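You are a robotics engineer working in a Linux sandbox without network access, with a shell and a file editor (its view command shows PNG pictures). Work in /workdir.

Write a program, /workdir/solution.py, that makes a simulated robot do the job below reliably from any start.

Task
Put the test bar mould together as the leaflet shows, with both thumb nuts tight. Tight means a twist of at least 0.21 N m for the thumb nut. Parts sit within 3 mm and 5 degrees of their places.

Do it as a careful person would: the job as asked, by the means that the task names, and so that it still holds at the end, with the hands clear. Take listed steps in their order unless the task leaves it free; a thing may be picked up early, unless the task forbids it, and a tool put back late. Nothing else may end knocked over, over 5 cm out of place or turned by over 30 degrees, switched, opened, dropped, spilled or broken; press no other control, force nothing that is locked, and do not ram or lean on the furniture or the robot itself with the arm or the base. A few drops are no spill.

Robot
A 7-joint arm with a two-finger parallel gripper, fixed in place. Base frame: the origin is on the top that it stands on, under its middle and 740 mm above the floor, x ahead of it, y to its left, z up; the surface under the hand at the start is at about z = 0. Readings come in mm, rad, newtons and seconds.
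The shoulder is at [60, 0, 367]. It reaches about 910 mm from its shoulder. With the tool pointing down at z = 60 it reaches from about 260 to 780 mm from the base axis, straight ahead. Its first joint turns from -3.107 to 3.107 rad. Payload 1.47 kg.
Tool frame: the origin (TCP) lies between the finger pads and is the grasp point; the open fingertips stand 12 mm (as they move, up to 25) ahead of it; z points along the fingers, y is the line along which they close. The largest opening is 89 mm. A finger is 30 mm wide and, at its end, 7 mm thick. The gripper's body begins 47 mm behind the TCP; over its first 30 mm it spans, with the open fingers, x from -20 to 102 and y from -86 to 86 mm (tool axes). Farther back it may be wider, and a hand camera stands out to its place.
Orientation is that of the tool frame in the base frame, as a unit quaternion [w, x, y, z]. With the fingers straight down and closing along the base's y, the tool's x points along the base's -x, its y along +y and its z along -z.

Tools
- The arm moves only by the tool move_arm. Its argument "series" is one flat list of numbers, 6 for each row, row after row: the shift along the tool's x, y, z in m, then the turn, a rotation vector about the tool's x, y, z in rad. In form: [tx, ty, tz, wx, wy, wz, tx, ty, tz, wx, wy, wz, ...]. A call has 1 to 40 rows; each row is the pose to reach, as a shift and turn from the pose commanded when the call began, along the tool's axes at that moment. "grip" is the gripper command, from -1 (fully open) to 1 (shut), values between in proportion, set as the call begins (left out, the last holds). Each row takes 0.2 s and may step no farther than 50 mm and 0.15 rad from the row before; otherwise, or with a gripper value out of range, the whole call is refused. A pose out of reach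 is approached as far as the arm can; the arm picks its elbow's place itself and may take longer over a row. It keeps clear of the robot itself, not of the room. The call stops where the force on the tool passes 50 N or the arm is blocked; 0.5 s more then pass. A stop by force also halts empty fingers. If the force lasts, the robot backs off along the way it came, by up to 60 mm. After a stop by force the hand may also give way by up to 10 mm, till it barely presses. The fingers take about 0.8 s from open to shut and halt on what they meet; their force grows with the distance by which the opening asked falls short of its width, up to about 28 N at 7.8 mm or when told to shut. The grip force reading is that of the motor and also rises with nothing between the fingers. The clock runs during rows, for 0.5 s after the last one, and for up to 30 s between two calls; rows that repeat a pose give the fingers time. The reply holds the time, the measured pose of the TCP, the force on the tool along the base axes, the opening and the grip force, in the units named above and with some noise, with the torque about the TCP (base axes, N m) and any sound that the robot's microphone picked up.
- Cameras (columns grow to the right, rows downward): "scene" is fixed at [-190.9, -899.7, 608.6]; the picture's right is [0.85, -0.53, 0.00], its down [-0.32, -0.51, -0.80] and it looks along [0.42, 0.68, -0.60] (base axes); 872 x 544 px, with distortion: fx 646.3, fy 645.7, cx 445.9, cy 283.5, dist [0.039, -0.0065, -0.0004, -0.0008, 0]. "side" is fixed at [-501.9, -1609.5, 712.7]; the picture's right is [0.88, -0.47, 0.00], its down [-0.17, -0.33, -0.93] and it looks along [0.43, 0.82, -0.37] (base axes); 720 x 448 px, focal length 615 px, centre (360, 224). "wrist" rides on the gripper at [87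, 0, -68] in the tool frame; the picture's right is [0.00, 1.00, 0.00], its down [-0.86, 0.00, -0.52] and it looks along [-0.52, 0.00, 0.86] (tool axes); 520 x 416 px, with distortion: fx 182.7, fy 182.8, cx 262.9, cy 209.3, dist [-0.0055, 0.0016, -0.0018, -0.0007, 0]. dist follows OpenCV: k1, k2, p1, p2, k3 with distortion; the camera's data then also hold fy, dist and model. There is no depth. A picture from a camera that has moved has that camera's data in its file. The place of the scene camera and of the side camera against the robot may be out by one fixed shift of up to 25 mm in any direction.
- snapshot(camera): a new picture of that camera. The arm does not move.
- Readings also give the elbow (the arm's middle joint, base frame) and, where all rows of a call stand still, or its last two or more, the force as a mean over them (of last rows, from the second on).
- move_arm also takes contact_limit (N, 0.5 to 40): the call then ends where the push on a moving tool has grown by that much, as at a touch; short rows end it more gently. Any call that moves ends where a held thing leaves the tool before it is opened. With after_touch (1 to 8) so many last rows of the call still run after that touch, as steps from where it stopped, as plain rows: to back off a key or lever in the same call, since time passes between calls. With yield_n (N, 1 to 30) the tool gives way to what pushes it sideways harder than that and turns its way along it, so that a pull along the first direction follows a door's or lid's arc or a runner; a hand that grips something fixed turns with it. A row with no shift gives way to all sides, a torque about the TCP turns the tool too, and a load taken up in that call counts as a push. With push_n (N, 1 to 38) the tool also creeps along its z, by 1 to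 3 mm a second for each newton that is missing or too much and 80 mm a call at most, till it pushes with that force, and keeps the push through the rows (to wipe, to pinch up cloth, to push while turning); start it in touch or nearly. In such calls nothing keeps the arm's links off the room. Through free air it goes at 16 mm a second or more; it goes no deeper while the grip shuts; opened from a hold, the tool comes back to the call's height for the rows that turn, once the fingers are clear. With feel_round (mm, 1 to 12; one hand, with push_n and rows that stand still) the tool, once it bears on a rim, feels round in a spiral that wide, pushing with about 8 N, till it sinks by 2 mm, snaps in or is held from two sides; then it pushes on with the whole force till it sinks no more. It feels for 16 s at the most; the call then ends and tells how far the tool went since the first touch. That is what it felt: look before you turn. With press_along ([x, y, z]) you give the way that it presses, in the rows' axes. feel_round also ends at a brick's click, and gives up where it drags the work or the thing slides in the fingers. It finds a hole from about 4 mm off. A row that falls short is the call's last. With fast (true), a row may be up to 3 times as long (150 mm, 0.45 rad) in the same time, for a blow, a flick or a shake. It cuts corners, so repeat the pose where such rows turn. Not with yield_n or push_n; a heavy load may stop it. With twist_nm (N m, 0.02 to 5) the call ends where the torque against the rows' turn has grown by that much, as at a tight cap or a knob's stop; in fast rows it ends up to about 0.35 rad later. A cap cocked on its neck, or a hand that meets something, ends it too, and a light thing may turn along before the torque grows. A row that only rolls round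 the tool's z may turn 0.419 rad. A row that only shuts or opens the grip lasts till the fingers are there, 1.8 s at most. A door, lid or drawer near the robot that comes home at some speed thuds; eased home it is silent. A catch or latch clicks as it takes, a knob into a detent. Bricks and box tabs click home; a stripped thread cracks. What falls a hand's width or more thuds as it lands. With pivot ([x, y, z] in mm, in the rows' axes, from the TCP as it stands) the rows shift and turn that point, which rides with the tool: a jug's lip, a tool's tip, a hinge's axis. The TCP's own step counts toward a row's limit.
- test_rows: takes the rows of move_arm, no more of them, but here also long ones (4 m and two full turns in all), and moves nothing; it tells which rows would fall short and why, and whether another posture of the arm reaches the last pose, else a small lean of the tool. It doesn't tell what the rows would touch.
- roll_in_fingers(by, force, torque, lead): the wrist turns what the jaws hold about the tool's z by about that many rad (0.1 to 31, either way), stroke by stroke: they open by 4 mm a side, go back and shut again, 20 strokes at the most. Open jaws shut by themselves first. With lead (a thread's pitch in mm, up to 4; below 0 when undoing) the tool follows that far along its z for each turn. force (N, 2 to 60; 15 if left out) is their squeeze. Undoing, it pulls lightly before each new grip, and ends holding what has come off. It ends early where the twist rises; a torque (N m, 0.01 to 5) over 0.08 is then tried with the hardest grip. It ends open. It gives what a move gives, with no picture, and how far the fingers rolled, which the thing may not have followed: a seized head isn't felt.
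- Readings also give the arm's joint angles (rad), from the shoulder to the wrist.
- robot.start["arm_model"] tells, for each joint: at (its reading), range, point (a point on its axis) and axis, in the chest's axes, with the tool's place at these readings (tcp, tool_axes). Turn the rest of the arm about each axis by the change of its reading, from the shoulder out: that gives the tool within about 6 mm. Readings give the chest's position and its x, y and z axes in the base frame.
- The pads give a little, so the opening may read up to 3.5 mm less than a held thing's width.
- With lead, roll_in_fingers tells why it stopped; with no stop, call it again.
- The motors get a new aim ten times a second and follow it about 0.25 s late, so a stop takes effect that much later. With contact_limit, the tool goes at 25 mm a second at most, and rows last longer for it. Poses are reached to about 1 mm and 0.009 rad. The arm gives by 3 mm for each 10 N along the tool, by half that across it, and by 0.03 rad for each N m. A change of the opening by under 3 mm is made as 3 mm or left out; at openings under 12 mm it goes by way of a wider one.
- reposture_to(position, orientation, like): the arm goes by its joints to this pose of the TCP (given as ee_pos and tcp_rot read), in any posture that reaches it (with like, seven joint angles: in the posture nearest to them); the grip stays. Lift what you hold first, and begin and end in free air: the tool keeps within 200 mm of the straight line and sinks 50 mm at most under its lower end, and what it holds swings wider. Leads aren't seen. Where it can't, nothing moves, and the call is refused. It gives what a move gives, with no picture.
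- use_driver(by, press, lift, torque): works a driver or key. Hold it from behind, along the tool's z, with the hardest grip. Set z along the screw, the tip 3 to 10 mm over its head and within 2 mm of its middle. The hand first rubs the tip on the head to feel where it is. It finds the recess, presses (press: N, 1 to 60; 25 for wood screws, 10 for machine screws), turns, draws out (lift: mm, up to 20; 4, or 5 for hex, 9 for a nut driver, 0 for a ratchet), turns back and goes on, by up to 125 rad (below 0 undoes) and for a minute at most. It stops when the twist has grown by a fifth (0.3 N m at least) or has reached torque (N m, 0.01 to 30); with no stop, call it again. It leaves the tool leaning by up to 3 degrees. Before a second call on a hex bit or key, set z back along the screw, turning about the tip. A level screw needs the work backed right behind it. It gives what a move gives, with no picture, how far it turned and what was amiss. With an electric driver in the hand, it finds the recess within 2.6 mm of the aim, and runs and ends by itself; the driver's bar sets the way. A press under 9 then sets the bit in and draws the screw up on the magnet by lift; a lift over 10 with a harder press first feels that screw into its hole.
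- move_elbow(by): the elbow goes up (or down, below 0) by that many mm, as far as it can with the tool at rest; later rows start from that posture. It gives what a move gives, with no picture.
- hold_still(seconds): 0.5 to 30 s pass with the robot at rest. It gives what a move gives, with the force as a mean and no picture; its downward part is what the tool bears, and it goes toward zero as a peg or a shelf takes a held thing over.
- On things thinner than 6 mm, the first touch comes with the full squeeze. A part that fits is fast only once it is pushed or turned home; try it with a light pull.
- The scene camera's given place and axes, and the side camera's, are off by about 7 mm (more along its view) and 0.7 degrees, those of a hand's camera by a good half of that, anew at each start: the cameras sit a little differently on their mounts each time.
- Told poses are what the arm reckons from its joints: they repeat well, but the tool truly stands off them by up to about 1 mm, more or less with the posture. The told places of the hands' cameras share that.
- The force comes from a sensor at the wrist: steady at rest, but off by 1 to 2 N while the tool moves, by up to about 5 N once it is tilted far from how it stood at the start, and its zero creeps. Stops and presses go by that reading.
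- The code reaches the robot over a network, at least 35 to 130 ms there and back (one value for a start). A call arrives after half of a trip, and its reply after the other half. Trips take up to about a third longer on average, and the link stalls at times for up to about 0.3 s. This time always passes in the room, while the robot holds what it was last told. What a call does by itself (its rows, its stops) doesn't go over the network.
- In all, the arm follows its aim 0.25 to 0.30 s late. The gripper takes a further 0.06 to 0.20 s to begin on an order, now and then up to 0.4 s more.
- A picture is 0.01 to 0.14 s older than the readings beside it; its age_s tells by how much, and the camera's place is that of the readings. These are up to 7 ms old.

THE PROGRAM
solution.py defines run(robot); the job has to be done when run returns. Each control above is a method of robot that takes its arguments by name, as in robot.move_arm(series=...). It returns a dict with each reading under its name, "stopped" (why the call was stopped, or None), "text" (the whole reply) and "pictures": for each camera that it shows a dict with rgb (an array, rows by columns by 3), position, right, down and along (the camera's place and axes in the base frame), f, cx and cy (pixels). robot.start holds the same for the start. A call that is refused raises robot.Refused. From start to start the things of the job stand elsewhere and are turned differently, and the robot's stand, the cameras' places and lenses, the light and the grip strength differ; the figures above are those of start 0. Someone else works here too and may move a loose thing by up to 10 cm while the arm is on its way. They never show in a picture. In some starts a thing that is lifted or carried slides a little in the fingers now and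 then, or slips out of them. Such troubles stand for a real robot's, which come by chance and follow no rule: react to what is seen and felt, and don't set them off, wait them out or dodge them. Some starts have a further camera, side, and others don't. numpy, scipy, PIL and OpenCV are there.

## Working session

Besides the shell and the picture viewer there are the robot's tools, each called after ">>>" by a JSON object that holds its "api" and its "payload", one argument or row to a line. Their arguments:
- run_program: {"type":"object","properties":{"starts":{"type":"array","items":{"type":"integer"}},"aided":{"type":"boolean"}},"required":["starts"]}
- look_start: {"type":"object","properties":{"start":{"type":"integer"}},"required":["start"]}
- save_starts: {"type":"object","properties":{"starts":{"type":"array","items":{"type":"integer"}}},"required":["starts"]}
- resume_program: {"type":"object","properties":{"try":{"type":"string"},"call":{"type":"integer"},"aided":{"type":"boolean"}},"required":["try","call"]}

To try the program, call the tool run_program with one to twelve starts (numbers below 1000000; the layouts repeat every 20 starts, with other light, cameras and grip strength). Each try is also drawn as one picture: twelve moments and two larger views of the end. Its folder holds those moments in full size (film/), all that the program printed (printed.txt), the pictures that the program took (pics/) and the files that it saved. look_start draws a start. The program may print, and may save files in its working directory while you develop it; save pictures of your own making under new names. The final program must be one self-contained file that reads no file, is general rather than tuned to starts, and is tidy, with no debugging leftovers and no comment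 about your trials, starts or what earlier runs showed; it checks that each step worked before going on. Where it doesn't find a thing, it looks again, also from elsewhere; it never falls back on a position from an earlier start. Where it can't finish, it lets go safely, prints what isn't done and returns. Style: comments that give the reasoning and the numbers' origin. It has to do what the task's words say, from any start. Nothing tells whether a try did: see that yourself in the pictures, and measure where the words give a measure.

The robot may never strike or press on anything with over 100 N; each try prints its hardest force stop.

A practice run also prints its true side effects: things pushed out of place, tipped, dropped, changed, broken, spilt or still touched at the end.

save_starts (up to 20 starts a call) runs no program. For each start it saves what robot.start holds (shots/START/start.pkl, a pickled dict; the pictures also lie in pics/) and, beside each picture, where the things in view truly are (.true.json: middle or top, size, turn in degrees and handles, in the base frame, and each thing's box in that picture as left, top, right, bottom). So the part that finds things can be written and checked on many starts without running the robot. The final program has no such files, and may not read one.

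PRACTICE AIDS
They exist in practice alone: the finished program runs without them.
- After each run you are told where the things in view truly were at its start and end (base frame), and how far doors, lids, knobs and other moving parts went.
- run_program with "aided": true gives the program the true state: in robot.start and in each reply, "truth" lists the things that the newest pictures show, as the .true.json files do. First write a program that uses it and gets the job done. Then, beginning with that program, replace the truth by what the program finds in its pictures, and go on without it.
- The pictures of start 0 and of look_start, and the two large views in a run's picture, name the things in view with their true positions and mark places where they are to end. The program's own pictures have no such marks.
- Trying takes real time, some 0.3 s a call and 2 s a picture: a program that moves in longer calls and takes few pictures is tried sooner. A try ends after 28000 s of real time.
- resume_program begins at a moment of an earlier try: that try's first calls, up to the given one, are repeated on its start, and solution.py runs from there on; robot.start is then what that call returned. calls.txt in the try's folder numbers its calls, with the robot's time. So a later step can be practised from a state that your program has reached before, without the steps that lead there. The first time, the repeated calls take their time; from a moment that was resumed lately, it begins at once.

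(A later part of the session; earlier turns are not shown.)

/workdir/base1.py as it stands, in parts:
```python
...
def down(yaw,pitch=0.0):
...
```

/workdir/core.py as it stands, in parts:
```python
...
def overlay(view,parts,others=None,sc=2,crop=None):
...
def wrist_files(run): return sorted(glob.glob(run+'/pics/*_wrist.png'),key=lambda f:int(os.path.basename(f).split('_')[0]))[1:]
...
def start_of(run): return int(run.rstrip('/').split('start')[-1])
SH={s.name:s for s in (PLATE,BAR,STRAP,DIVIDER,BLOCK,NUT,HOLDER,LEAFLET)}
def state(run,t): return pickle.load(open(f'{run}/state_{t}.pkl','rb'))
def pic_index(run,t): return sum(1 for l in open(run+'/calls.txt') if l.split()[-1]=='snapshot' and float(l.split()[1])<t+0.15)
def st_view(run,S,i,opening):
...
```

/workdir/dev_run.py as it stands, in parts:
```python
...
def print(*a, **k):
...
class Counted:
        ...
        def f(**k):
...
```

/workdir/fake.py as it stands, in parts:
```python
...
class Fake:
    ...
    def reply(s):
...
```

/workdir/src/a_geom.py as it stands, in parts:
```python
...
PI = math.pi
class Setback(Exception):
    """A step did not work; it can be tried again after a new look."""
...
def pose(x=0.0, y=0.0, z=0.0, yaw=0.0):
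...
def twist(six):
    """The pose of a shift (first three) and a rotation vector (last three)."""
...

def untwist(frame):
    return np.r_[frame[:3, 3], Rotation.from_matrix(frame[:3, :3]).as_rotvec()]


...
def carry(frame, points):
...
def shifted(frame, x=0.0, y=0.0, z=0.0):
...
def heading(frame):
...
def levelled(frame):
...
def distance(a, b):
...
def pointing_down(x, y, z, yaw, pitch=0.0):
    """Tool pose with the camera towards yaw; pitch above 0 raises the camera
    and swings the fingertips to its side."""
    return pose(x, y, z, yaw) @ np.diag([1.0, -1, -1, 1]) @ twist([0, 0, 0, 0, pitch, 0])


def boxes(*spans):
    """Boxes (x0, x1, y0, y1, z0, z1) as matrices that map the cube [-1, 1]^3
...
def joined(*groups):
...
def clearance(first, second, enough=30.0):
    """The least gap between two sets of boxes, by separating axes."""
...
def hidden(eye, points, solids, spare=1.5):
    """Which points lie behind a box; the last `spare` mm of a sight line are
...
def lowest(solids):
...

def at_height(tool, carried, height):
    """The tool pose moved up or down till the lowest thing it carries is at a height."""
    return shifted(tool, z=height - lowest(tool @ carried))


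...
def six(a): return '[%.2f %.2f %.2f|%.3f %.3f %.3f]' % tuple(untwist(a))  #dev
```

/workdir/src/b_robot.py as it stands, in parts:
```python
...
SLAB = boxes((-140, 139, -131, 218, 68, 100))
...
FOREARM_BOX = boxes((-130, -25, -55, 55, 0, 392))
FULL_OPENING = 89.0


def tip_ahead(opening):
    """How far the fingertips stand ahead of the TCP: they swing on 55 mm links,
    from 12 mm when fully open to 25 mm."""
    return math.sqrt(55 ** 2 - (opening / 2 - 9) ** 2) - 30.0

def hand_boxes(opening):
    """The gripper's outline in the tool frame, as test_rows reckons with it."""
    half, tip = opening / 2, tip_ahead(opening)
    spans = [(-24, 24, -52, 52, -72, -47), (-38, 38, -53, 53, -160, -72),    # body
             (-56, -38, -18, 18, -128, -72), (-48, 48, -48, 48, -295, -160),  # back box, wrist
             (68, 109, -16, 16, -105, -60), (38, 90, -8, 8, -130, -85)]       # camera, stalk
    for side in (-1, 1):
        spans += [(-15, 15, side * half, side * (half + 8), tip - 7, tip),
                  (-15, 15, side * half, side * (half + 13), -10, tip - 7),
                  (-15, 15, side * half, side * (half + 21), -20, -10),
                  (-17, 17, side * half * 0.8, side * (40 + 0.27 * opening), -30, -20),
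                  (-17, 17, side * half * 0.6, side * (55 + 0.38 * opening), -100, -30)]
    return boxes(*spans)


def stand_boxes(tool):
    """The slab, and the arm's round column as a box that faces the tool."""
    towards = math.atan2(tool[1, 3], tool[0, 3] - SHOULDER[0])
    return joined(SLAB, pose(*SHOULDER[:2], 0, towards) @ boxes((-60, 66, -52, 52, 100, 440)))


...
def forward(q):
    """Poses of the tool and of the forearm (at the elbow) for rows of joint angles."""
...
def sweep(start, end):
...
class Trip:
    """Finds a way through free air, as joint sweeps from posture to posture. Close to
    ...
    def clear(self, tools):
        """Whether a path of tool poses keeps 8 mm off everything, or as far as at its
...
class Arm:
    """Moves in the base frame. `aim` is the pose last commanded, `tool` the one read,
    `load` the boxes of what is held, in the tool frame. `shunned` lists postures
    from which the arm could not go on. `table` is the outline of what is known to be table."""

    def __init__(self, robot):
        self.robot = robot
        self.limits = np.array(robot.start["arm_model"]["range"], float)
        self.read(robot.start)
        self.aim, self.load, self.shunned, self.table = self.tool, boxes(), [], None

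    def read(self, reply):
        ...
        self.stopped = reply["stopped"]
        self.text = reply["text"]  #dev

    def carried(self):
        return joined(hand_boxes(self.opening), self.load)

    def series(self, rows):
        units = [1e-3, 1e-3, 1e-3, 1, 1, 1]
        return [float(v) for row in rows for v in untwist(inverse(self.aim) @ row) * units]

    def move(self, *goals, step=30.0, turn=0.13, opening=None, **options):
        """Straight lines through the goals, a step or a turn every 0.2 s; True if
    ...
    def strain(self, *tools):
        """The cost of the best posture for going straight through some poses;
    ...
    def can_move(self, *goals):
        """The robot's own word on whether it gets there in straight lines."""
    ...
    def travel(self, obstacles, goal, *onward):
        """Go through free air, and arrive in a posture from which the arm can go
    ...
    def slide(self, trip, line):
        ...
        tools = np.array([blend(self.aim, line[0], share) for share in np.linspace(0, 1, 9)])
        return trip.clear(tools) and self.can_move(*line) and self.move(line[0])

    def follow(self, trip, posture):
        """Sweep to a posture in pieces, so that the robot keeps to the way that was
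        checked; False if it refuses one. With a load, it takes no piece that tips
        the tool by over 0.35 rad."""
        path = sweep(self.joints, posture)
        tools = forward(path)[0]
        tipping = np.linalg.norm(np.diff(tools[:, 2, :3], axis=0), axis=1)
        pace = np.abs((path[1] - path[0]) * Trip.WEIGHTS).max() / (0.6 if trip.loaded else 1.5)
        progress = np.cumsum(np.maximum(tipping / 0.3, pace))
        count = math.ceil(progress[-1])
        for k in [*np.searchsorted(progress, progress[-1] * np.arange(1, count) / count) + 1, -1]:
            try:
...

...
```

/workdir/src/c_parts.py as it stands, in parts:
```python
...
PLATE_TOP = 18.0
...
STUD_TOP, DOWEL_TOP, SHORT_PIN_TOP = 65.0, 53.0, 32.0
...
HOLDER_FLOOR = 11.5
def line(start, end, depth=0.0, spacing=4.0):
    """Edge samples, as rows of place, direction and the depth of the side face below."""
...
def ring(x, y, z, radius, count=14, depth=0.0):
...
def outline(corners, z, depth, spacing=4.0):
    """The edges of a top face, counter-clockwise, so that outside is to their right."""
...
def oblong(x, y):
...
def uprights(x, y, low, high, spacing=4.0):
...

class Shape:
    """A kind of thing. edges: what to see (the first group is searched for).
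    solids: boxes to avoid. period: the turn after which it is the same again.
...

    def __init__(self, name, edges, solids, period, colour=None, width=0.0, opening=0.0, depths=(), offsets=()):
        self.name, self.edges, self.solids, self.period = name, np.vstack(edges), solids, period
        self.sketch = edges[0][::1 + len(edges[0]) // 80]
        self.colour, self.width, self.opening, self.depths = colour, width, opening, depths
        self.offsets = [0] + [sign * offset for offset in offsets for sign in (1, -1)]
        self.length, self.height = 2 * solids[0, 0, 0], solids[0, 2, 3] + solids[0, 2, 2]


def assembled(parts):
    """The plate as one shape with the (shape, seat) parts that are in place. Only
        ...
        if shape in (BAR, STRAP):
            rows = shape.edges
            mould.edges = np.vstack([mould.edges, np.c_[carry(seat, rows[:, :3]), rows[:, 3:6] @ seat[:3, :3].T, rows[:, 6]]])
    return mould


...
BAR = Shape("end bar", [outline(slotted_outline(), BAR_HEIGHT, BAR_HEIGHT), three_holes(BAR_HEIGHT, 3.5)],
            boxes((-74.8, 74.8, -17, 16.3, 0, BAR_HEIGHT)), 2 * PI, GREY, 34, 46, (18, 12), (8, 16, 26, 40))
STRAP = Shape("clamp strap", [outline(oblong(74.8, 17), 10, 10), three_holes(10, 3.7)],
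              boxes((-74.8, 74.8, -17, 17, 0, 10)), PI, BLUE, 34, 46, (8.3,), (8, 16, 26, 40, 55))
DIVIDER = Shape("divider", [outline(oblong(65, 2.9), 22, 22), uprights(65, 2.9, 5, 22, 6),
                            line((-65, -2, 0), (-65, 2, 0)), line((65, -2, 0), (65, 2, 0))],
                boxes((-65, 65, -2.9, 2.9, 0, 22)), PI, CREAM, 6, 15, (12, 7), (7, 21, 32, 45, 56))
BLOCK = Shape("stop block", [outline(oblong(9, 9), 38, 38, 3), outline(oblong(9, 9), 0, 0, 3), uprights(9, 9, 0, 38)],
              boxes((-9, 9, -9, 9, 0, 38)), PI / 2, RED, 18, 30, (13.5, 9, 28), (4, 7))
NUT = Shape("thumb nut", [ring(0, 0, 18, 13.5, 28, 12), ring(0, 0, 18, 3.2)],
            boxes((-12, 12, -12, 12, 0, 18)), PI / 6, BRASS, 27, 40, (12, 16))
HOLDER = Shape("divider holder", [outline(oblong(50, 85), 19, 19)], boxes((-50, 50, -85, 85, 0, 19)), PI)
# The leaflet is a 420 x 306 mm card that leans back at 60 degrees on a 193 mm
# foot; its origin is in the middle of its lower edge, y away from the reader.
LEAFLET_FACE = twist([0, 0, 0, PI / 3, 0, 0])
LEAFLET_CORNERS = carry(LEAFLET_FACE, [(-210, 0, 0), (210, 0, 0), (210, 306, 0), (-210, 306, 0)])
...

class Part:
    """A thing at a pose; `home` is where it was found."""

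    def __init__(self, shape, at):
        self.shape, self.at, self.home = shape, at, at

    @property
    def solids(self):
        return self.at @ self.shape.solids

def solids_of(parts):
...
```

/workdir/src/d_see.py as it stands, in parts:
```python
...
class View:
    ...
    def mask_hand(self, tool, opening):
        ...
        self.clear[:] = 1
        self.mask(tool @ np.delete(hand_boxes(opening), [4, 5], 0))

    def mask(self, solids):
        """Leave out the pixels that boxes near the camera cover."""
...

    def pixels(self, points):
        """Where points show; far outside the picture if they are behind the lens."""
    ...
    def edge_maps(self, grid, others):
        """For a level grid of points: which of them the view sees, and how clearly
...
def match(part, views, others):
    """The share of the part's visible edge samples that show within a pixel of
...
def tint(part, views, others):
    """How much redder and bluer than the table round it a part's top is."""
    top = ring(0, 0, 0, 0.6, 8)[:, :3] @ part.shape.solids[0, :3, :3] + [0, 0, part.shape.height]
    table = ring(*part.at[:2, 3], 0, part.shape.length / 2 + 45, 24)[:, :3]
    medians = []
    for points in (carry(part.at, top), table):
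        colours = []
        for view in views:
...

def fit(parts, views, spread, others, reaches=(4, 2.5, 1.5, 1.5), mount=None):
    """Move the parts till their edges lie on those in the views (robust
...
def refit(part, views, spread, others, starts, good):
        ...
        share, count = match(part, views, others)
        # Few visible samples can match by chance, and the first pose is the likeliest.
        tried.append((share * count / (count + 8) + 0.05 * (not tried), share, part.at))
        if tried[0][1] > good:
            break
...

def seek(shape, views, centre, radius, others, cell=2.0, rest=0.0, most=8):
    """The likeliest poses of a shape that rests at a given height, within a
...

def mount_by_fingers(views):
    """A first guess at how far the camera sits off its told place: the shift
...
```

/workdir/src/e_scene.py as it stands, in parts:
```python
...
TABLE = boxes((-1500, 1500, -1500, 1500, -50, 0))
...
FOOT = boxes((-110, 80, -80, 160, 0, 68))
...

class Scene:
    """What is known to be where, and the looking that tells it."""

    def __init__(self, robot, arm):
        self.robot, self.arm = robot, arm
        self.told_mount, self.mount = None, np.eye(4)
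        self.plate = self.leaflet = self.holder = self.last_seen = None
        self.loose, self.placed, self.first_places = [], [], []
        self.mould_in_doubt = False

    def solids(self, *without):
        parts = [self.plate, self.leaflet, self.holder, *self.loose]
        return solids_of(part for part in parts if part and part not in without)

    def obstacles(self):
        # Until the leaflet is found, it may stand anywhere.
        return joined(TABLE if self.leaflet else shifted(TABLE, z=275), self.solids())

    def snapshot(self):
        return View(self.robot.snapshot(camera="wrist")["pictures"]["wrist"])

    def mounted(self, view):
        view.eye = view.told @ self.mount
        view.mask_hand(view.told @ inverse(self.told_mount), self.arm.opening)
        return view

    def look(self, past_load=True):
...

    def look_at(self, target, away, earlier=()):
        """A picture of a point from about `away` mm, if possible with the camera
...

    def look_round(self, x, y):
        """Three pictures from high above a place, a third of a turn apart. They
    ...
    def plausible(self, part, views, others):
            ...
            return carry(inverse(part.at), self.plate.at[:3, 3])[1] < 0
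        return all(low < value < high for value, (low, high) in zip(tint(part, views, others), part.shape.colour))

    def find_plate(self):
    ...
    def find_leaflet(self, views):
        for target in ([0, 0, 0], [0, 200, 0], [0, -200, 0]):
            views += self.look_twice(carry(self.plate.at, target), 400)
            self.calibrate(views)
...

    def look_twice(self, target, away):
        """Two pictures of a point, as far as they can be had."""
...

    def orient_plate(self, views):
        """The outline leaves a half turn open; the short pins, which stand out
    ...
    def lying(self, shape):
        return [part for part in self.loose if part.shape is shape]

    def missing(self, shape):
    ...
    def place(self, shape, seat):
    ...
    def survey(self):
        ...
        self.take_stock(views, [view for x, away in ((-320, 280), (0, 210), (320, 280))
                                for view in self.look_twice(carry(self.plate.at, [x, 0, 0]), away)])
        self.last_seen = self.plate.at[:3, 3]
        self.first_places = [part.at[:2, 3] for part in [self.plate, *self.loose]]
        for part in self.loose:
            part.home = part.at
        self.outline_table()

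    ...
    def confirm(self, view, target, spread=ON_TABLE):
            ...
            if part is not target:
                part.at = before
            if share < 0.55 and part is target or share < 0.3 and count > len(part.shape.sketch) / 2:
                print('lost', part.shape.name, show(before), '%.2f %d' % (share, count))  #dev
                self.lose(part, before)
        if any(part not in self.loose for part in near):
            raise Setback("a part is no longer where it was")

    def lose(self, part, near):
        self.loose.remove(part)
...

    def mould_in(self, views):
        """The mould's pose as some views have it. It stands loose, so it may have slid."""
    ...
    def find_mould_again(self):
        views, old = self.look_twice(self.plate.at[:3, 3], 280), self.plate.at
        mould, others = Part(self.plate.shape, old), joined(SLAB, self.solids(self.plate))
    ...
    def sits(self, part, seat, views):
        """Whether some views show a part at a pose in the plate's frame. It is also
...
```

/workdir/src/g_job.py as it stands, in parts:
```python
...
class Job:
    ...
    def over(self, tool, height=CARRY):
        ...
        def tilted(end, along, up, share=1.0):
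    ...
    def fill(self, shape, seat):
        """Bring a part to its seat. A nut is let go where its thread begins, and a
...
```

```bash
cd /workdir; cp -r src bak/src_030; python3 - <<'P'
import re
def sub(f,a,b,n=1):
    s=open(f).read(); assert s.count(a)>=1,(f,a); assert n==0 or s.count(a)==n,(f,a,s.count(a)); open(f,'w').write(s.replace(a,b))
A,B,C,D='src/a_geom.py','src/b_robot.py','src/c_parts.py','src/d_see.py'
sub(A,'''def at_height(tool''','''def highest(solids):
    return float((solids[:, 2, 3] + np.abs(solids[:, 2, :3]).sum(1)).max(initial=0))


def grown(solids, margin):
    out = solids.copy()
    out[:, :3, :3] *= 1 + margin / np.linalg.norm(solids[:, :3, :3], axis=1, keepdims=True)
    return out


def at_height(tool''')
sub(A,'''def untwist(frame):''','''def tilted(pitch, roll=0.0):
    """A turn about x, then one about y, which takes the +x end down."""
    return twist([0, 0, 0, 0, pitch, 0]) @ twist([0, 0, 0, roll, 0, 0])


def untwist(frame):''')
sub(A,"@ twist([0, 0, 0, 0, pitch, 0])\n","@ tilted(pitch)\n")
# robot
sub(B,'''FULL_OPENING = 89.0
''','''FULL_OPENING = 89.0
# The gripper's outline in the tool frame, as test_rows reckons with it.
BODY = boxes((-24, 24, -52, 52, -72, -47), (-38, 38, -53, 53, -160, -72),
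             (-56, -38, -18, 18, -128, -72), (-48, 48, -48, 48, -295, -160))
CAMERA = boxes((68, 109, -16, 16, -105, -60), (38, 90, -8, 8, -130, -85))
''')
s=open(B).read(); i=s.index('def hand_boxes'); j=s.index('def stand_boxes')
s=s[:i]+'''def finger_boxes(opening):
    half, tip, spans = opening / 2, tip_ahead(opening), []
    for side in (-1, 1):
        spans += [(-15, 15, side * half, side * (half + 8), tip - 7, tip),
                  (-15, 15, side * half, side * (half + 13), -10, tip - 7),
                  (-15, 15, side * half, side * (half + 21), -20, -10),
                  (-17, 17, side * half * 0.8, side * (40 + 0.27 * opening), -30, -20),
                  (-17, 17, side * half * 0.6, side * (55 + 0.38 * opening), -100, -30)]
    return boxes(*spans)


def hand_boxes(*openings):
    return joined(BODY, CAMERA, *map(finger_boxes, openings))


'''+s[j:]; open(B,'w').write(s)
sub(B,'''    `load` the boxes of what is held, in the tool frame. `shunned` lists postures
    from which the arm could not go on. `table` is the outline of what is known to be table."""''',
'''    `load` the boxes of what is held, in the tool frame, and `width` its width.
    `shunned` lists postures from which the arm could not go on. `table` is the
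    outline of what is known to be table."""''')
sub(B,'''        self.read(robot.start)
        self.aim, self.load, self.shunned, self.table = self.tool, boxes(), [], None
''','''        self.load, self.width, self.shunned, self.table = boxes(), 0.0, [], None
        self.read(robot.start)
        self.aim = self.tool
''')
sub(B,'''        self.text = reply["text"]  #dev
''','''        self.text = reply["text"]  #dev
        if self.has_lost_load():
            self.aim = self.tool
            raise Setback("the part has left the fingers")

    def has_lost_load(self):
        return self.opening < self.width - PAD_GIVE
''')
sub(B,'''FULL_OPENING = 89.0
''','''FULL_OPENING = 89.0
# The opening may read this much less than a held thing's width.
PAD_GIVE = 3.5
''')
sub(B,'''        checked; False if it refuses one. With a load, it takes no piece that tips
        the tool by over 0.35 rad."""
        path = sweep(self.joints, posture)
        tools = forward(path)[0]
        tipping = np.linalg.norm(np.diff(tools[:, 2, :3], axis=0), axis=1)
        pace = np.abs((path[1] - path[0]) * Trip.WEIGHTS).max() / (0.6 if trip.loaded else 1.5)
        progress = np.cumsum(np.maximum(tipping / 0.3, pace))
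''','''        checked; False if it refuses one. With a load, it takes no piece that tips
        the tool by over 0.35 rad. A piece lasts about a second, so loaded ones are
        kept to 55 mm: a part that falls at that pace doesn't tumble far."""
        path = np.linspace(self.joints, posture, 200)
        tools = forward(path)[0]
        tipping, length = (np.linalg.norm(np.diff(row, axis=0), axis=1) for row in (tools[:, 2, :3], tools[:, :3, 3]))
        pace = np.abs((path[1] - path[0]) * Trip.WEIGHTS).max() / (0.6 if trip.loaded else 1.5)
        progress = np.cumsum(np.maximum(np.maximum(tipping / 0.3, pace), trip.loaded * length / 55))
''')
sub(B,'''        return trip.clear(tools) and self.can_move(*line) and self.move(line[0])''','''        return trip.clear(tools) and self.can_move(*line) and self.move(line[0], step=15)''')
# parts
sub(C,'''class Shape:
    """A kind of thing.''','''def moved(edges, frame):
    return np.c_[carry(frame, edges[:, :3]), edges[:, 3:6] @ frame[:3, :3].T, edges[:, 6]]


class Shape:
    """A kind of thing.''')
sub(C,'''        self.length, self.height = 2 * solids[0, 0, 0], solids[0, 2, 3] + solids[0, 2, 2]
''','''        self.length, self.height = 2 * solids[0, 0, 0], highest(solids[:1])
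        self.kind = self

    def alike(self, places):
        """Some (cost, pose) places, each also with the turns that leave the shape the same."""
        return [(cost, at @ pose(yaw=k * self.period)) for cost, at in places for k in range(round(2 * PI / self.period))]


class Tipped(Shape):
    """A part that has fallen over. Held across its y, a quarter turn that takes its
    +x end down leaves it in the stance `onto`, whose frame in its own is `turn`.
    With `crosswise`, the fingers have to change sides there."""

    def __init__(self, name, onto, period, depths, offsets=(), crosswise=False, marks=(), edges=None, solids=None):
        length, (width, height) = onto.size[2], onto.size[:2][::1 if crosswise else -1]
        x, y = length / 2, width / 2
        if edges is None:
            edges = [outline(oblong(x, y), height, height, 3 if max(x, y) < 20 else 4), *marks]
            edges += [outline(oblong(x, y), 0, 0), uprights(x, y, 0, height)] * (height > 15)
            solids = boxes((-x, x, -y, y, 0, height))
        super().__init__(name, edges, solids, period, onto.colour, width, width + 13, depths, offsets)
        self.kind, self.onto, self.size = onto.kind, onto, (length, width, height)
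        self.turn = pose(x, 0, height / 2) @ tilted(-PI / 2) @ pose(yaw=crosswise * PI / 2)
''')
sub(C,'''            rows = shape.edges
            mould.edges = np.vstack([mould.edges, np.c_[carry(seat, rows[:, :3]), rows[:, 3:6] @ seat[:3, :3].T, rows[:, 6]]])
''','''            mould.edges = np.vstack([mould.edges, moved(shape.edges, seat)])
''')
sub(C,'''        self.kind = self

''','''        self.kind, self.size = self, (max(self.length, width), width, self.height)

''')
sub(C,'''HOLDER = Shape("divider holder", [outline(oblong(50, 85), 19, 19)], boxes((-50, 50, -85, 85, 0, 19)), PI)
''','''HOLDER = Shape("divider holder", [outline(oblong(50, 85), 19, 19)],
               boxes((-50, 50, -85, 85, 0, HOLDER_FLOOR), (-50, -40, -85, 85, 0, 19), (40, 50, -85, 85, 0, 19)), PI)
''')
sub(C,'''

class Part:
    """A thing at a pose; `home` is where it was found."""

    def __init__(self, shape, at):
        self.shape, self.at, self.home = shape, at, at
''','''

def on_its_side(shape):
    """The hand can't roll a long part about its length, so that takes two turns,
    by way of standing it on end."""
    on_end = Tipped(shape.name + " on end", shape, PI, [shape.length / 2 + more for more in (15, -5, -25)])
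    side = Tipped(shape.name + " on its side", on_end, PI, [shape.width - less for less in (1, 2, 3)],
                  (10, 20, 32, 45), crosswise=True)
    return side


# A block's hole end shows by the hole, and by a seam 16 mm from it.
ON_SIDE = pose(0, 0, 9) @ tilted(-PI / 2)
LYING_BLOCK = Tipped("lying stop block", BLOCK, 2 * PI, (16.5, 12, 8), (4, 8), marks=[
    moved(np.vstack([ring(0, 0, -19, 3.3), outline(oblong(9, 9), -3, 0, 2)]), ON_SIDE)])
UPTURNED_BLOCK = Tipped("upturned stop block", LYING_BLOCK, PI / 2, (34, 26, 14), marks=[ring(0, 0, 38, 3.3)])
# A nut is a head, 27 by 12 mm, on a collar, 14 by 6 mm.
LYING_NUT = Tipped("thumb nut on its rim", NUT, 2 * PI, (24.5, 22), (3,), edges=[
    moved(np.vstack(rings), pose(0, 0, 4.5) @ ON_SIDE) for rings in (
        [ring(0, 0, 9, 13.5, 28), ring(0, 0, -3, 13.5, 28), ring(0, 0, -9, 7)], [ring(0, 0, z, 3.2) for z in (-9, 9)])],
    solids=boxes((-9, 3, -11.5, 11.5, 2, 25), (3, 9, -6, 6, 7.5, 19.5), (-9, 3, -3, 3, 0, 27)))
UPTURNED_NUT = Tipped("upturned thumb nut", LYING_NUT, PI / 6, (11, 9),
                      edges=[ring(0, 0, 12, 13.5, 28, 12), ring(0, 0, 18, 7, 14, 6), ring(0, 0, 18, 3.2)],
                      solids=boxes((-12, 12, -12, 12, 0, 12), (-6, 6, -6, 6, 12, 18)))
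# The ways in which each kind can come to lie after a fall.
STANCES = {**{shape: [shape, on_its_side(shape)] for shape in (BAR, DIVIDER, STRAP)},
           BLOCK: [BLOCK, LYING_BLOCK, UPTURNED_BLOCK], NUT: [NUT, LYING_NUT, UPTURNED_NUT]}


class Part:
    """A thing at a pose."""

    def __init__(self, shape, at):
        self.shape, self.at = shape, at
''')
sub(C,'''    side = Tipped(shape.name + " on its side", on_end, PI, [shape.width - less for less in (1, 2, 3)],
                  (10, 20, 32, 45), crosswise=True)
    return side
''','''    return Tipped(shape.name + " on its side", on_end, PI, [min(shape.width, 20) - less for less in (1, 2, 3)],
                  (10, 20, 32, 45), crosswise=True)
''')
sub(C,"LEAFLET_FACE = twist([0, 0, 0, PI / 3, 0, 0])","LEAFLET_FACE = tilted(0, PI / 3)")
# see
sub(D,"self.mask(tool @ np.delete(hand_boxes(opening), [4, 5], 0))","self.mask(tool @ joined(BODY, finger_boxes(opening)))")
sub(D,'''    top = ring(0, 0, 0, 0.6, 8)[:, :3] @ part.shape.solids[0, :3, :3] + [0, 0, part.shape.height]
    table = ring(*part.at[:2, 3], 0, part.shape.length / 2 + 45, 24)[:, :3]
    medians = []
    for points in (carry(part.at, top), table):
''','''    top = carry(part.solids[0], ring(0, 0, 1, 0.6, 8)[:, :3])
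    # A part over the table's level may lie on the mould, which hides the table near it.
    table = ring(*part.at[:2, 3], 0, part.shape.length / 2 + (45 if part.at[2, 3] < 14 else 110), 24)[:, :3]
    medians = []
    for points in (top, table):
''')
sub(D,'''        # Few visible samples can match by chance, and the first pose is the likeliest.
        tried.append((share * count / (count + 8) + 0.05 * (not tried), share, part.at))
''','''        # The first pose is the likeliest; another has to beat it by more than the
        # half-dozen samples that may match by chance.
        tried.append((share - (0.02 + 6 / (count + 1)) * bool(tried), share, part.at))
''')
s=open(D).read(); i=s.index('def seek('); j=s.index('def mount_by_fingers')
s=s[:i]+'''class EdgeField:
    """How clearly some views show an edge, in each direction, at the points of a
    grid: a square round a place and a margin round that, at some heights."""

    def __init__(self, views, centre, radius, margin, heights, others, cell):
        self.centre, self.heights, self.cell = centre, heights, cell
        self.size, self.margin = 2 * round(radius / cell) + 1, math.ceil(margin / cell) + 1
        ticks = (np.arange(self.size + 2 * self.margin) - self.size // 2 - self.margin) * cell
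        self.maps = np.zeros((13, len(heights), len(ticks), len(ticks)), np.float32)
        for level, z in enumerate(heights):
            grid = np.stack(np.meshgrid(centre[0] + ticks, centre[1] + ticks, z), -1)[:, :, 0]
            seen = strength = 0
            for view in views:
                sees, shows = view.edge_maps(grid, others)
                seen, strength = seen + sees, strength + shows
            # What no view sees counts as a faint edge.
            self.maps[:12, level] = (strength + 0.05) / (seen + 0.2)
        # The 13th map is for steep edges.
        self.maps[12] = self.maps[:12].max(0)

    def best(self, shape, attitudes, most):
        """The best (score, pose) pairs for a shape at some attitudes: its sketch is
        slid over the maps, and lifted as far as they reach."""
        size = self.size
        best, best_lift, best_attitude = np.zeros((3, size, size), np.float32)
        for index, attitude in enumerate(attitudes):
            rows = moved(shape.sketch, attitude)
            cells = np.round(rows[:, :2] / self.cell).astype(int) + self.margin
            levels = np.abs(rows[:, 2:3] - self.heights).argmin(1)
            turns = np.round(np.arctan2(rows[:, 4], rows[:, 3]) * 12 / PI).astype(int) % 12
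            lifts = len(self.heights) - levels.max()
            scores = np.zeros((lifts, size, size), np.float32)
            for (x, y), level, turn in zip(cells, levels, np.where(np.abs(rows[:, 5]) > 0.45, 12, turns)):
                scores += self.maps[turn, level:level + lifts, y:y + size, x:x + size]
            better = scores.max(0) > best
            chosen = scores[:, better]
            best[better], best_lift[better], best_attitude[better] = chosen.max(0), chosen.argmax(0), index
        peaks = np.argwhere(best == cv2.dilate(best, np.ones((7, 7))))
        return [(best[y, x], pose(*(self.centre + (np.array([x, y]) - size // 2) * self.cell), best_lift[y, x] * self.cell)
                 @ attitudes[int(best_attitude[y, x])]) for y, x in peaks[np.argsort(-best[tuple(peaks.T)])[:most]]]


def headings(shape, span, cell):
    """Turns up to a span, so close together that a shape's ends move by about a cell and a half."""
    return np.linspace(0, span, math.ceil(span * (shape.radius / cell + 2) / 1.6), endpoint=False)


def seek(shape, views, centre, radius, others, cell=2.0, rest=0.0, most=8):
    """The likeliest poses of a shape that stands at a given height, within a square round `centre`."""
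    field = EdgeField(views, centre, radius, shape.radius, np.unique(shape.sketch[:, 2].round(1)) + rest, others, cell)
    return [at for _, at in field.best(shape, [pose(z=rest, yaw=yaw) for yaw in headings(shape, shape.period, cell)], most)]


def seek_fallen(shape, field, leaning):
    """The likeliest poses of a shape that may lie on something and, if asked, lean
    on it. Small parts look much the same at many headings, so each sector has its say."""
    length, width, height = shape.size
    # The steps move the ends and the sides by 4 mm; nothing here holds an end up by over 55.
    pitches = np.arange(0, min(0.95, 55 / length), 8 / length)
    rolls = np.arange(0, 0.65, 9 / max(width, height))
    tilts = [(sign * pitch, side * roll) for pitch, roll in itertools.product(pitches, rolls)
             for sign in ((1, -1) if pitch and shape.period > PI else (1,)) for side in ((1, -1) if roll else (1,))]
    found = []
    for group, span in [(tilts[:1], shape.period)] + [(tilts[1:], 2 * PI)] * leaning:
        rested = [at_height(tilted(*tilt), shape.solids, 0) for tilt in group]
        sectors = np.array_split(headings(shape, span, field.cell), math.ceil(span / 0.8))
        guesses = [guess for yaws in sectors
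                   for guess in field.best(shape, [pose(yaw=yaw) @ at for yaw in yaws for at in rested], 3)]
        found += [at for _, at in sorted(guesses, key=lambda guess: -guess[0])[:10]]
    return found


'''+s[j:]; open(D,'w').write(s)
sub(C,'''        self.sketch = edges[0][::1 + len(edges[0]) // 80]
''','''        self.sketch = edges[0][::1 + len(edges[0]) // 80]
        self.radius = np.hypot(*self.sketch[:, :2].T).max()
''')
P
python3 -c "
from core import *
for k,v in STANCES.items():
  for s in v[1:]+([v[1].onto] if v[1].onto is not k else []): print(s.name,s.size,s.width,s.length,s.height,len(s.edges),len(s.sketch), (lambda b:(np.abs(b[0,:3,:3]).sum(1),b[0,:3,3]))(s.turn@s.onto.solids))"
```

```text
Traceback (most recent call last):
  File "<string>", line 2, in <module>
    from core import *
  File "/workdir/core.py", line 2, in <module>
    for _f in sorted(glob.glob('/workdir/src/[a-y]_*.py')): exec(compile(open(_f).read(),_f,'exec'))
                                                            ~~~~^^^^^^^^^^^^^^^^^^^^^^^^^^^^^^^^^^^^
  File "/workdir/src/c_parts.py", line 157, in <module>
    LYING_BLOCK = Tipped("lying stop block", BLOCK, 2 * PI, (16.5, 12, 8), (4, 8), marks=[
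  File "/workdir/src/c_parts.py", line 87, in __init__
    edges += [outline(oblong(x, y), 0, 0), uprights(x, y, 0, height)] * (height > 15)
             ~~~~~~~~~~~~~~~~~~~~~~~~~~~~~~~~~~~~~~~~~~~~~~~~~~~~~~~~~^~~~~~~~~~~~~~~
TypeError: can't multiply sequence by non-int of type 'numpy.bool'
```

```bash
cd /workdir; cat > ed.py <<'P'
A,B,C,D,E,F,G=['/workdir/src/'+n for n in ('a_geom.py','b_robot.py','c_parts.py','d_see.py','e_scene.py','f_plan.py','g_job.py')]
def sub(f,a,b,n=1):
    s=open(f).read(); assert s.count(a)>=1,(f,a); assert n==0 or s.count(a)==n,(f,a,s.count(a)); open(f,'w').write(s.replace(a,b))
def between(f,a,b,new):
    s=open(f).read(); assert s.count(a)==1,(a,s.count(a)); i=s.index(a); j=s.index(b,i+1) if b else len(s); open(f,'w').write(s[:i]+new+s[j:])
P
python3 - <<'P'
from ed import *
sub(C,'''            edges += [outline(oblong(x, y), 0, 0), uprights(x, y, 0, height)] * (height > 15)
''','''            if height > 15:
                edges += [outline(oblong(x, y), 0, 0), uprights(x, y, 0, height)]
''')
between(C,"# A block's hole end shows","UPTURNED_NUT =",'''def across(x, z, edges):
    """Level edges, stood up across a lying part's axis."""
    return moved(edges, pose(x, 0, z) @ tilted(PI / 2))


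# A block's lower end shows by its hole, and by a seam 16 mm from it.
LYING_BLOCK = Tipped("lying stop block", BLOCK, 2 * PI, (16.5, 12, 8), (4, 8),
                     marks=[across(19, 9, ring(0, 0, 0, 3.3)), across(3, 9, outline(oblong(9, 9), 0, 0, 2))])
UPTURNED_BLOCK = Tipped("upturned stop block", LYING_BLOCK, PI / 2, (34, 26, 14), marks=[ring(0, 0, 38, 3.3)])
# A nut is a head, 27 by 12 mm, on a collar, 14 by 6 mm.
LYING_NUT = Tipped("thumb nut on its rim", NUT, 2 * PI, (24, 21), (3,),
                   edges=[np.vstack([across(x, 13.5, ring(0, 0, 0, r, round(2 * r))) for x, r in rings])
                          for rings in ([(-9, 13.5), (3, 13.5), (9, 7)], [(-9, 3.2), (9, 3.2)])],
                   solids=boxes((-9, 3, -11, 11, 2.5, 24.5), (-9, 3, -3, 3, 0, 27), (3, 9, -6, 6, 7.5, 19.5)))
''')
# ---------------- scene
between(E,"class Scene:","    def snapshot(self)",'''class Scene:
    """What is known to be where, and the looking that tells it. `placed` lists the
    (shape, seat) of the parts in the mould, `lost` parts as they were last seen."""

    def __init__(self, robot, arm):
        self.robot, self.arm = robot, arm
        self.told_mount, self.mount = None, np.eye(4)
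        self.plate = self.leaflet = self.holder = None
        self.loose, self.placed, self.lost = [], [], []
        self.mould_in_doubt = False
        self.random = np.random.default_rng(0)

    def solids(self, *without):
        parts = [self.plate, self.leaflet, self.holder, *self.loose]
        return solids_of(part for part in parts if part and part not in without)

    def obstacles(self):
        # Until the leaflet is found, it may stand anywhere.
        return joined(TABLE if self.leaflet else shifted(TABLE, z=275), self.solids(), solids_of(self.lost))

    def headroom(self):
        """The height at which fingertips and loads travel: 20 mm over the studs and the parts."""
        return max(STUD_TOP, highest(solids_of(self.loose + self.lost))) + 20

''')
between(E,"    def look_at(self","    def look_round(",'''    def look_at(self, target, away, earlier, slant):
        """A picture of a point from about `away` mm, if possible with the camera on
        another side than in the earlier views. A slant view tells heights better."""
        options = []
        for yaw, pitch, far in itertools.product(np.arange(12) * PI / 6, (0.3, 0, -0.3, -0.6), (1, 1.4)):
            tool = pointing_down(0, 0, 0, yaw, pitch)
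            # The fingers hide the picture's lower part, so aim above its middle.
            tool[:3, 3] = target - carry(tool @ self.told_mount, [0, -0.3 * far * away, far * away])
            if clearance(tool @ self.arm.carried(), joined(self.obstacles(), stand_boxes(tool))) < 25:
                continue
            blind = hidden(carry(tool, self.told_mount[:3, 3]), target + ring(0, 0, 0, 0.3 * away)[:, :3],
                           joined(stand_boxes(tool), self.solids()), 70).mean()
            alike = [math.cos(yaw - heading(view.tool)) for view in earlier]
            cost = self.arm.strain(tool) + 6 * blind + 0.7 * sum(alike) + 2 * pitch ** 2 + 5 * far
            if slant:
                # Some chance in the choice makes a second search differ from the first.
                cost += 2.2 * pitch + 3 * max([0, *alike]) + self.random.uniform(0, 0.5)
            options.append((cost, tool))
        for _, tool in sorted(options, key=lambda option: option[0])[:6]:
            try:
                self.arm.travel(self.obstacles(), tool)
                return self.look()
            except Setback:
                continue
        raise Setback("no place to look at %s from" % np.round(target))

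    def look_from_sides(self, target, away, count=3, slant=True):
        """Some pictures of a point, as far as they can be had."""
        views = []
        for _ in range(count):
            with contextlib.suppress(Setback):
                views.append(self.look_at(target, away, views, slant))
        return views

''')
between(E,"    def look_twice(","    def orient_plate(","")
sub(E,"self.look_twice(carry(self.plate.at, target), 400)","self.look_from_sides(carry(self.plate.at, target), 400, 2, slant=False)")
sub(E,"self.look_twice(carry(self.plate.at, [x, 0, 0]), away)])","self.look_from_sides(carry(self.plate.at, [x, 0, 0]), away, 2, slant=False)])")
sub(E,"self.look_twice(self.plate.at[:3, 3], 280)","self.look_from_sides(self.plate.at[:3, 3], 280)")
sub(E,'''        self.last_seen = self.plate.at[:3, 3]
        self.first_places = [part.at[:2, 3] for part in [self.plate, *self.loose]]
        for part in self.loose:
            part.home = part.at
''','')
sub(E,"if part.shape is shape]","if part.shape.kind is shape]")
sub(E,'''        return all(low < value < high for value, (low, high) in zip(tint(part, views, others), part.shape.colour))
''','''        return right_colour(part, views, others)
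''')
sub(D,'''def fit(parts''','''def right_colour(part, views, others):
    return all(low < value < high for value, (low, high) in zip(tint(part, views, others), part.shape.colour))


def fit(parts''')
sub(E,"self.lose(part, before)\n","part.at = before\n                self.lose(part)\n")
between(E,"    def lose(self","    def mould_in(",'''    def lose(self, part):
        self.loose.remove(part)
        self.lost.append(part)

    def evidence(self, part, views, others):
        """Fit a guess at a fallen part, free in all six axes. Gives by how many edge
        samples it beats the 55 in a hundred that a wrong guess can match, or 0."""
        length, width, height = part.shape.size
        spread = (4, 4, 4, 6 / max(width, height), 5 / max(length, height), 5 / max(length, width))
        fit([part], views, spread, others)
        # It has to rest on something, and can't be inside anything. Its core alone
        # is checked for that, as it may have pins in its holes or its ends in slots.
        solid = joined(TABLE, FOOT, others)
        if (clearance(part.solids, solid) > 3 or lowest(part.solids) < -3
                or clearance(part.solids @ np.diag([0.55, 0.5, 0.5, 1]), solid[solid[:, 2, 2] < 1e9]) < -2.5
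                or not right_colour(part, views, others)):
            return 0
        share, count = match(part, views, others)
        return max(0, count * (share - 0.55))

    def recognise(self, kind, views, centre, radius, expected=None):
        """The parts of a kind that some views may show round a place, in any stance,
        best first. Round an `expected` one, they may also lean and lie higher up."""
        others = joined(SLAB, self.solids())
        # The edges of known things are left out, with 2 mm round them.
        field = EdgeField(views, centre, radius, max(shape.radius for shape in STANCES[kind]) + 15,
                          np.arange(0, 100 if expected else 40, 3.0), grown(others, 3.5), 3)
        parts = [Part(shape, at @ pose(yaw=turn)) for shape in STANCES[kind]
                 for at in seek_fallen(shape, field, bool(expected)) for turn in ((0, PI) if shape is BAR else (0,))]
        rated = [(self.evidence(part, views, others), part) for part in parts]
        if expected:
            # It is believed over a near tie, such as between a lying block's two ends.
            part = Part(expected.shape, expected.at)
            rated.append((1.25 * self.evidence(part, views, others), part))
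        rated = sorted((pair for pair in rated if pair[0] > 8), key=lambda pair: -pair[0])
        print('recognise', kind.name, np.round(centre), len(views), [('%.0f' % m, p.shape.name[:12], six(p.at)) for m, p in rated[:1] + [r for r in rated if r[1].shape is not rated[0][1].shape][:1]])  #dev
        for _, part in rated:
            if lowest(part.solids) < 3:
                part.at = at_height(levelled(part.at) if part.at[2, 2] > 0.997 else part.at, part.shape.solids, 0)
        return [part for _, part in rated]

    def find_lost(self):
        """Look for each lost part round the place where it was last seen; a person
        moves things by up to 100 mm, and they fall less far."""
        for last in list(self.lost):
            kind, centre = last.shape.kind, last.at[:3, 3]
            if self.missing(kind):
                views = self.look_from_sides(np.r_[centre[:2], 20], 200)
                self.loose += self.recognise(kind, views, centre[:2], 115, last)[:1]
            self.lost = [part for part in self.lost if self.missing(part.shape.kind)]

    def search(self, shape):
        """Find the missing parts of a shape, if need be all over the table. What seems
        to be one from afar is then looked at closely."""
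        self.find_lost()
        for x in (0, -350, 350):
            if self.missing(shape):
                centre = carry(self.plate.at, [x, 0, 0])
                views = self.look_from_sides(centre, 300)
                for guess in self.recognise(shape, views, centre[:2], 300)[:self.missing(shape)]:
                    close = self.look_from_sides(guess.at[:3, 3], 200)
                    self.loose += self.recognise(shape, close, guess.at[:2, 3], 60, guess)[:1]

''')
open(E,'a').write('''
    def vacant(self, shape, places):
        """The seats still to fill. Those near the robot are the hardest, so they come
        first and get the choice of parts."""
        return sorted((seat for seat in places if not any(kind is shape and distance(at, seat) < 1 for kind, at in self.placed)),
                      key=lambda seat: (self.plate.at @ seat)[0, 3])

    def inspect(self, shape):
        """Look at the parts of one step from three sides. Any that doesn't sit counts as loose again."""
        views = self.look_from_sides(carry(self.plate.at, [0, 0, PLATE_TOP]), 200)
        self.mould_in(views)
        for seat in [seat for kind, seat in self.placed if kind is shape]:
            self.placed = [entry for entry in self.placed if entry[1] is not seat]
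            self.plate.shape = assembled(self.placed)
            part = Part(shape, self.plate.at @ seat)
            if self.sits(part, seat, views):
                self.place(shape, seat)
            else:
                print('! unseated', shape.name)  #dev
                self.loose.append(part)
''')
P
cat > t25.py <<'P'
from core import *
import sys,time
def scene_of(S):
    sc=Scene(None,None); u=lambda p: p and Part(SH[p[0]],p[1])
    sc.mount,sc.told_mount=S['m'],S['t']; sc.plate,sc.leaflet,sc.holder,held=map(u,S['one']); sc.loose=[u(p) for p in S['loose']]; [sc.place(SH[k],a) for k,a in S['placed']]
    sc.lost=[u(p) for p in S.get('lost',[])]
    return sc
def near_views(run,t,n,opening,c,far=260):
    run='runs/'+run; S=state(run,t); i=pic_index(run,t); V=[st_view(run,S,k,opening) for k in range(i,min(i+n,len(wrist_files(run))))]
    return S,[v for v in V if np.linalg.norm(v.eye[:3,3]-c)<far and abs(v.pixels(np.array([c],float))[0]-[260,170]).max()<170]
def sheet(V,parts,sc,c,r=70,k=3):
    row=[]
    for v in V:
        u=np.clip(v.pixels(np.array([c],float))[0].astype(int)-r,0,[520-2*r,416-2*r]); row.append(overlay(v,parts,joined(SLAB,sc.solids()),k,(*u,*(u+2*r))))
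    return np.hstack(row+[row[0]*0]*(3-len(row)))
if __name__=='__main__':
  rows=[]
  for run,t,op,c,kind in [('028_start14',527.7,40,(311,-154,10),NUT),('028_start10',418.7,30,(265,-331,10),BLOCK),('028_start2',None,46,(273,69,20),BAR)]:
    if t is None: t=[float(f.split('_')[-1][:-4]) for f in glob.glob('runs/'+run+'/state_*')]; t=min(x for x in t if x>119)
    S,V=near_views(run,t,12,op,c,330); V=V[:3]; sc=scene_of(S); t0=time.time()
    print(run,t,len(V),[v.eye[:3,3].round() for v in V])
    R=sc.recognise(kind,V,np.array(c[:2],float),115,Part(kind,pose(*c[:2],85))); print('%.1fs'%(time.time()-t0))
    rows.append(sheet(V,R[:1],sc,R[0].at[:3,3] if R else c))
  cv2.imwrite('v/a.png',np.vstack(rows))
P
sed -i 's/^SH={s.name:s for s in (PLATE,BAR,STRAP,DIVIDER,BLOCK,NUT,HOLDER,LEAFLET)}/SH={s.name:s for s in (PLATE,HOLDER,LEAFLET,*[x for v in STANCES.values() for x in v+[v[1].onto]])}/' core.py; python3 t25.py
```

```text
028_start14 527.7 3 [array([ 288., -198.,  220.]), array([ 334., -113.,  220.]), array([374.,  28., 267.])]
recognise thumb nut [ 311. -154.] 3 []
7.8s
028_start10 418.7 3 [array([ 206., -328.,  230.]), array([ 325., -334.,  230.]), array([ 257., -610.,  158.])]
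recognise stop block [ 265. -331.] 3 [('88', 'lying stop b', '[231.85 -322.08 1.11|0.003 0.075 -3.002]')]
5.2s
028_start2 119.2 3 [array([214.,  67., 223.]), array([393.,  71., 196.]), array([403.,  52., 267.])]
recognise end bar [273.  69.] 3 [('152', 'end bar', '[285.95 74.03 18.88|-0.044 0.013 -0.281]')]
21.8s
```

```bash
cd /workdir; cat > t26.py <<'P'
from t25 import *
def debug(sc,kind,V,c,radius=115,top=6):
    others=joined(SLAB,sc.solids()); out=[]
    field=EdgeField(V,np.array(c[:2],float),radius,max(s.radius for s in STANCES[kind])+15,np.arange(0,100,3.),grown(others,3.5),3)
    for shape in STANCES[kind]:
        for at in seek_fallen(shape,field,True):
            p=Part(shape,at); e=sc.evidence(p,V,others); sh,n=match(p,V,others); solid=joined(TABLE,FOOT,others)
            out.append((n*(sh-.55),'%s %s -> %s e%.0f sh%.2f n%d gap%.1f low%.1f core%.1f'%(shape.name[:14],at[:3,3].round(),six(p.at),e,sh,n,clearance(p.solids,solid),lowest(p.solids),clearance(p.solids@np.diag([.55,.5,.5,1]),solid)),tint(p,V,others),p))
    out.sort(key=lambda o:-o[0])
    for o in out[:top]: print(o[1],o[2])
    return [o[3] for o in out]
if __name__=='__main__':
    c=(311,-154,10); S,V=near_views('028_start14',527.7,12,40,c,330); V=V[:3]; sc=scene_of(S)
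    R=debug(sc,NUT,V,c,top=10)
    g=Part(LYING_NUT,pose(299,-196,0,math.radians(-138))); 
    for y in range(0,360,30):
        g.at=pose(299,-196,0,math.radians(y)); e=sc.evidence(g,V,sc.solids()); print(y,six(g.at),e,match(g,V,sc.solids()),tint(g,V,sc.solids()))
    cv2.imwrite('v/a.png',sheet(V,R[:1],sc,(299,-196,13),35,6))
P
python3 t26.py
```

```text
thumb nut [215. -46.  48.] -> [210.73 -40.64 41.48|1.419 -0.229 -2.516] e0 sh0.90 n63 gap-3.6 low28.6 core3.8 [-0.015  0.039]
thumb nut [239. -40.  51.] -> [238.70 -37.03 47.91|1.339 -0.197 -2.539] e0 sh0.74 n92 gap0.1 low35.6 core4.8 [0.002 0.016]
thumb nut [236. -40.  45.] -> [236.08 -40.85 44.09|-1.337 -0.202 2.544] e0 sh0.74 n89 gap-1.0 low31.7 core6.0 [-0.008  0.04 ]
upturned thumb [236. -43.  57.] -> [235.23 -36.78 51.25|-1.482 -0.136 2.477] e0 sh0.71 n83 gap3.7 low38.5 core8.6 [-0.018  0.051]
upturned thumb [236. -40.  54.] -> [235.08 -37.45 50.89|1.474 -0.316 -2.501] e0 sh0.68 n81 gap3.0 low37.4 core9.0 [-0.021  0.06 ]
thumb nut on i [299. -73.  61.] -> [297.24 -73.23 63.47|0.149 0.474 3.096] e0 sh0.60 n118 gap22.6 low61.7 core29.5 [-0.035  0.063]
thumb nut on i [299. -70.  46.] -> [298.76 -70.64 42.62|-0.365 0.018 -0.153] e0 sh0.59 n128 gap0.9 low40.9 core8.1 [-0.031  0.081]
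upturned thumb [209. -40.  48.] -> [209.67 -38.06 48.05|1.329 -0.026 -2.486] e0 sh0.60 n86 gap2.1 low36.4 core8.0 [-0.016  0.045]
thumb nut on i [269. -67.  44.] -> [270.93 -66.62 43.21|0.606 -0.265 3.047] e0 sh0.57 n156 gap3.1 low39.3 core10.0 [-0.012 -0.017]
thumb nut [215. -43.  48.] -> [216.77 -38.24 49.88|-1.358 0.017 2.826] e0 sh0.59 n65 gap1.9 low40.4 core7.5 [-0.015  0.025]
0 [299.91 -196.21 -5.40|-0.006 -0.079 0.023] 0 (np.float32(0.5429533), 147) [ 0.114 -0.425]
30 [300.75 -194.44 -2.65|0.037 -0.134 0.506] 0 (np.float32(0.57138574), 166) [ 0.111 -0.435]
60 [300.39 -197.49 -0.40|-0.037 -0.009 1.058] 0 (np.float32(0.51100826), 155) [ 0.096 -0.411]
90 [301.31 -194.12 0.82|-0.062 -0.144 1.669] 0 (np.float32(0.45109943), 155) [ 0.107 -0.446]
120 [298.07 -197.12 -3.95|-0.055 -0.061 1.966] 0 (np.float32(0.4323222), 143) [ 0.115 -0.468]
150 [296.04 -198.95 -5.43|-0.025 -0.233 2.599] 0 (np.float32(0.5177894), 153) [ 0.08  -0.347]
180 [299.82 -196.04 0.64|0.062 0.017 -3.115] 0 (np.float32(0.47625983), 150) [ 0.127 -0.53 ]
210 [298.19 -196.13 0.52|-0.054 -0.027 -2.638] 0 (np.float32(0.54234195), 157) [ 0.145 -0.518]
240 [300.25 -194.89 1.03|0.117 -0.065 -2.076] 0 (np.float32(0.5470422), 135) [ 0.123 -0.447]
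270 [298.23 -194.59 0.14|0.081 0.031 -1.566] 2.5145025 (np.float32(0.5671055), 147) [ 0.1   -0.451]
300 [299.04 -196.64 -0.69|-0.061 0.051 -0.835] 44.209923 (np.float32(0.83707744), 154) [ 0.124 -0.474]
330 [299.92 -195.73 -0.45|-0.010 0.024 -0.758] 36.809353 (np.float32(0.7890218), 154) [ 0.111 -0.479]
```

View /workdir/v/a.png

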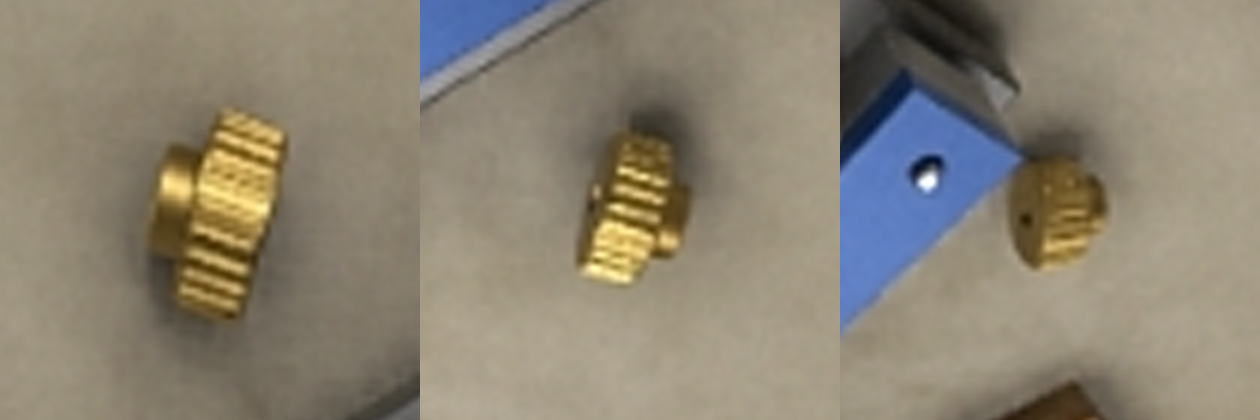

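```bash
cd /workdir; python3 - <<'P'
from ed import *
sub(D,'''    def pixels(self, points):''','''    def only(self, colour):
        """This view without the edges that have nothing like a colour beside them."""
        logs = np.log(cv2.GaussianBlur(self.rgb.astype(np.float32), (0, 0), 1) + 4)
        tints, (low, high) = logs[..., ::2] - logs[..., 1:2], np.transpose(colour)
        tints -= np.median(tints[self.clear > 0], 0)
        # Single pixels stray 0.1 farther than the medians that the ranges are for.
        like = ((tints > low - 0.1) & (tints < high + 0.1)).all(2)
        view = copy.copy(self)
        view.tensor = self.tensor * cv2.dilate(like.astype(np.uint8), np.ones((5, 5)))[..., None]
        return view

    def pixels(self, points):''')
sub(E,'''        field = EdgeField(views, centre, radius, max(shape.radius for shape in STANCES[kind]) + 15,
''','''        field = EdgeField([view.only(kind.colour) for view in views], centre, radius, kind.radius + 25,
''')
sub(E,"solid[solid[:, 2, 2] < 1e9]","solid")
sub(D,"rows = moved(shape.sketch, attitude)","rows = moved(sketch, attitude)")
sub(D,'''    def best(self, shape, attitudes, most):
        """The best (score, pose) pairs for a shape at some attitudes: its sketch is
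        slid over the maps, and lifted as far as they reach."""''','''    def best(self, sketch, attitudes, most):
        """The best (score, pose) pairs for a sketch at some attitudes: it is slid over
        the maps, and lifted as far as they reach."""''')
sub(D,"    return [at for _, at in field.best(shape, [pose(z=rest, yaw=yaw) for yaw in headings(shape, shape.period, cell)], most)]",
"    attitudes = [pose(z=rest, yaw=yaw) for yaw in headings(shape, shape.period, cell)]\n    return [at for _, at in field.best(shape.sketch, attitudes, most)]")
sub(D,"field.best(shape, [pose(yaw=yaw)","field.best(sketch, [pose(yaw=yaw)")
sub(D,"    found = []\n    for group, span","    found, sketch = [], shape.sketch[::1 + len(shape.sketch) // 40]\n    for group, span")
P
sed -i 's/field=EdgeField(V,/field=EdgeField([v.only(kind.colour) for v in V],/' t26.py; python3 t25.py
```

```text
028_start14 527.7 3 [array([ 288., -198.,  220.]), array([ 334., -113.,  220.]), array([374.,  28., 267.])]
recognise thumb nut [ 311. -154.] 3 [('46', 'thumb nut on', '[303.49 -192.56 0.46|0.359 -0.135 -0.806]'), ('20', 'thumb nut', '[234.87 -228.03 11.35|0.878 0.495 -1.483]')]
6.1s
028_start10 418.7 3 [array([ 206., -328.,  230.]), array([ 325., -334.,  230.]), array([ 257., -610.,  158.])]
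recognise stop block [ 265. -331.] 3 [('88', 'lying stop b', '[231.85 -322.08 1.11|0.003 0.075 -3.002]')]
4.5s
028_start2 119.2 3 [array([214.,  67., 223.]), array([393.,  71., 196.]), array([403.,  52., 267.])]
recognise end bar [273.  69.] 3 [('152', 'end bar', '[285.95 74.03 18.88|-0.044 0.013 -0.281]')]
16.1s
```

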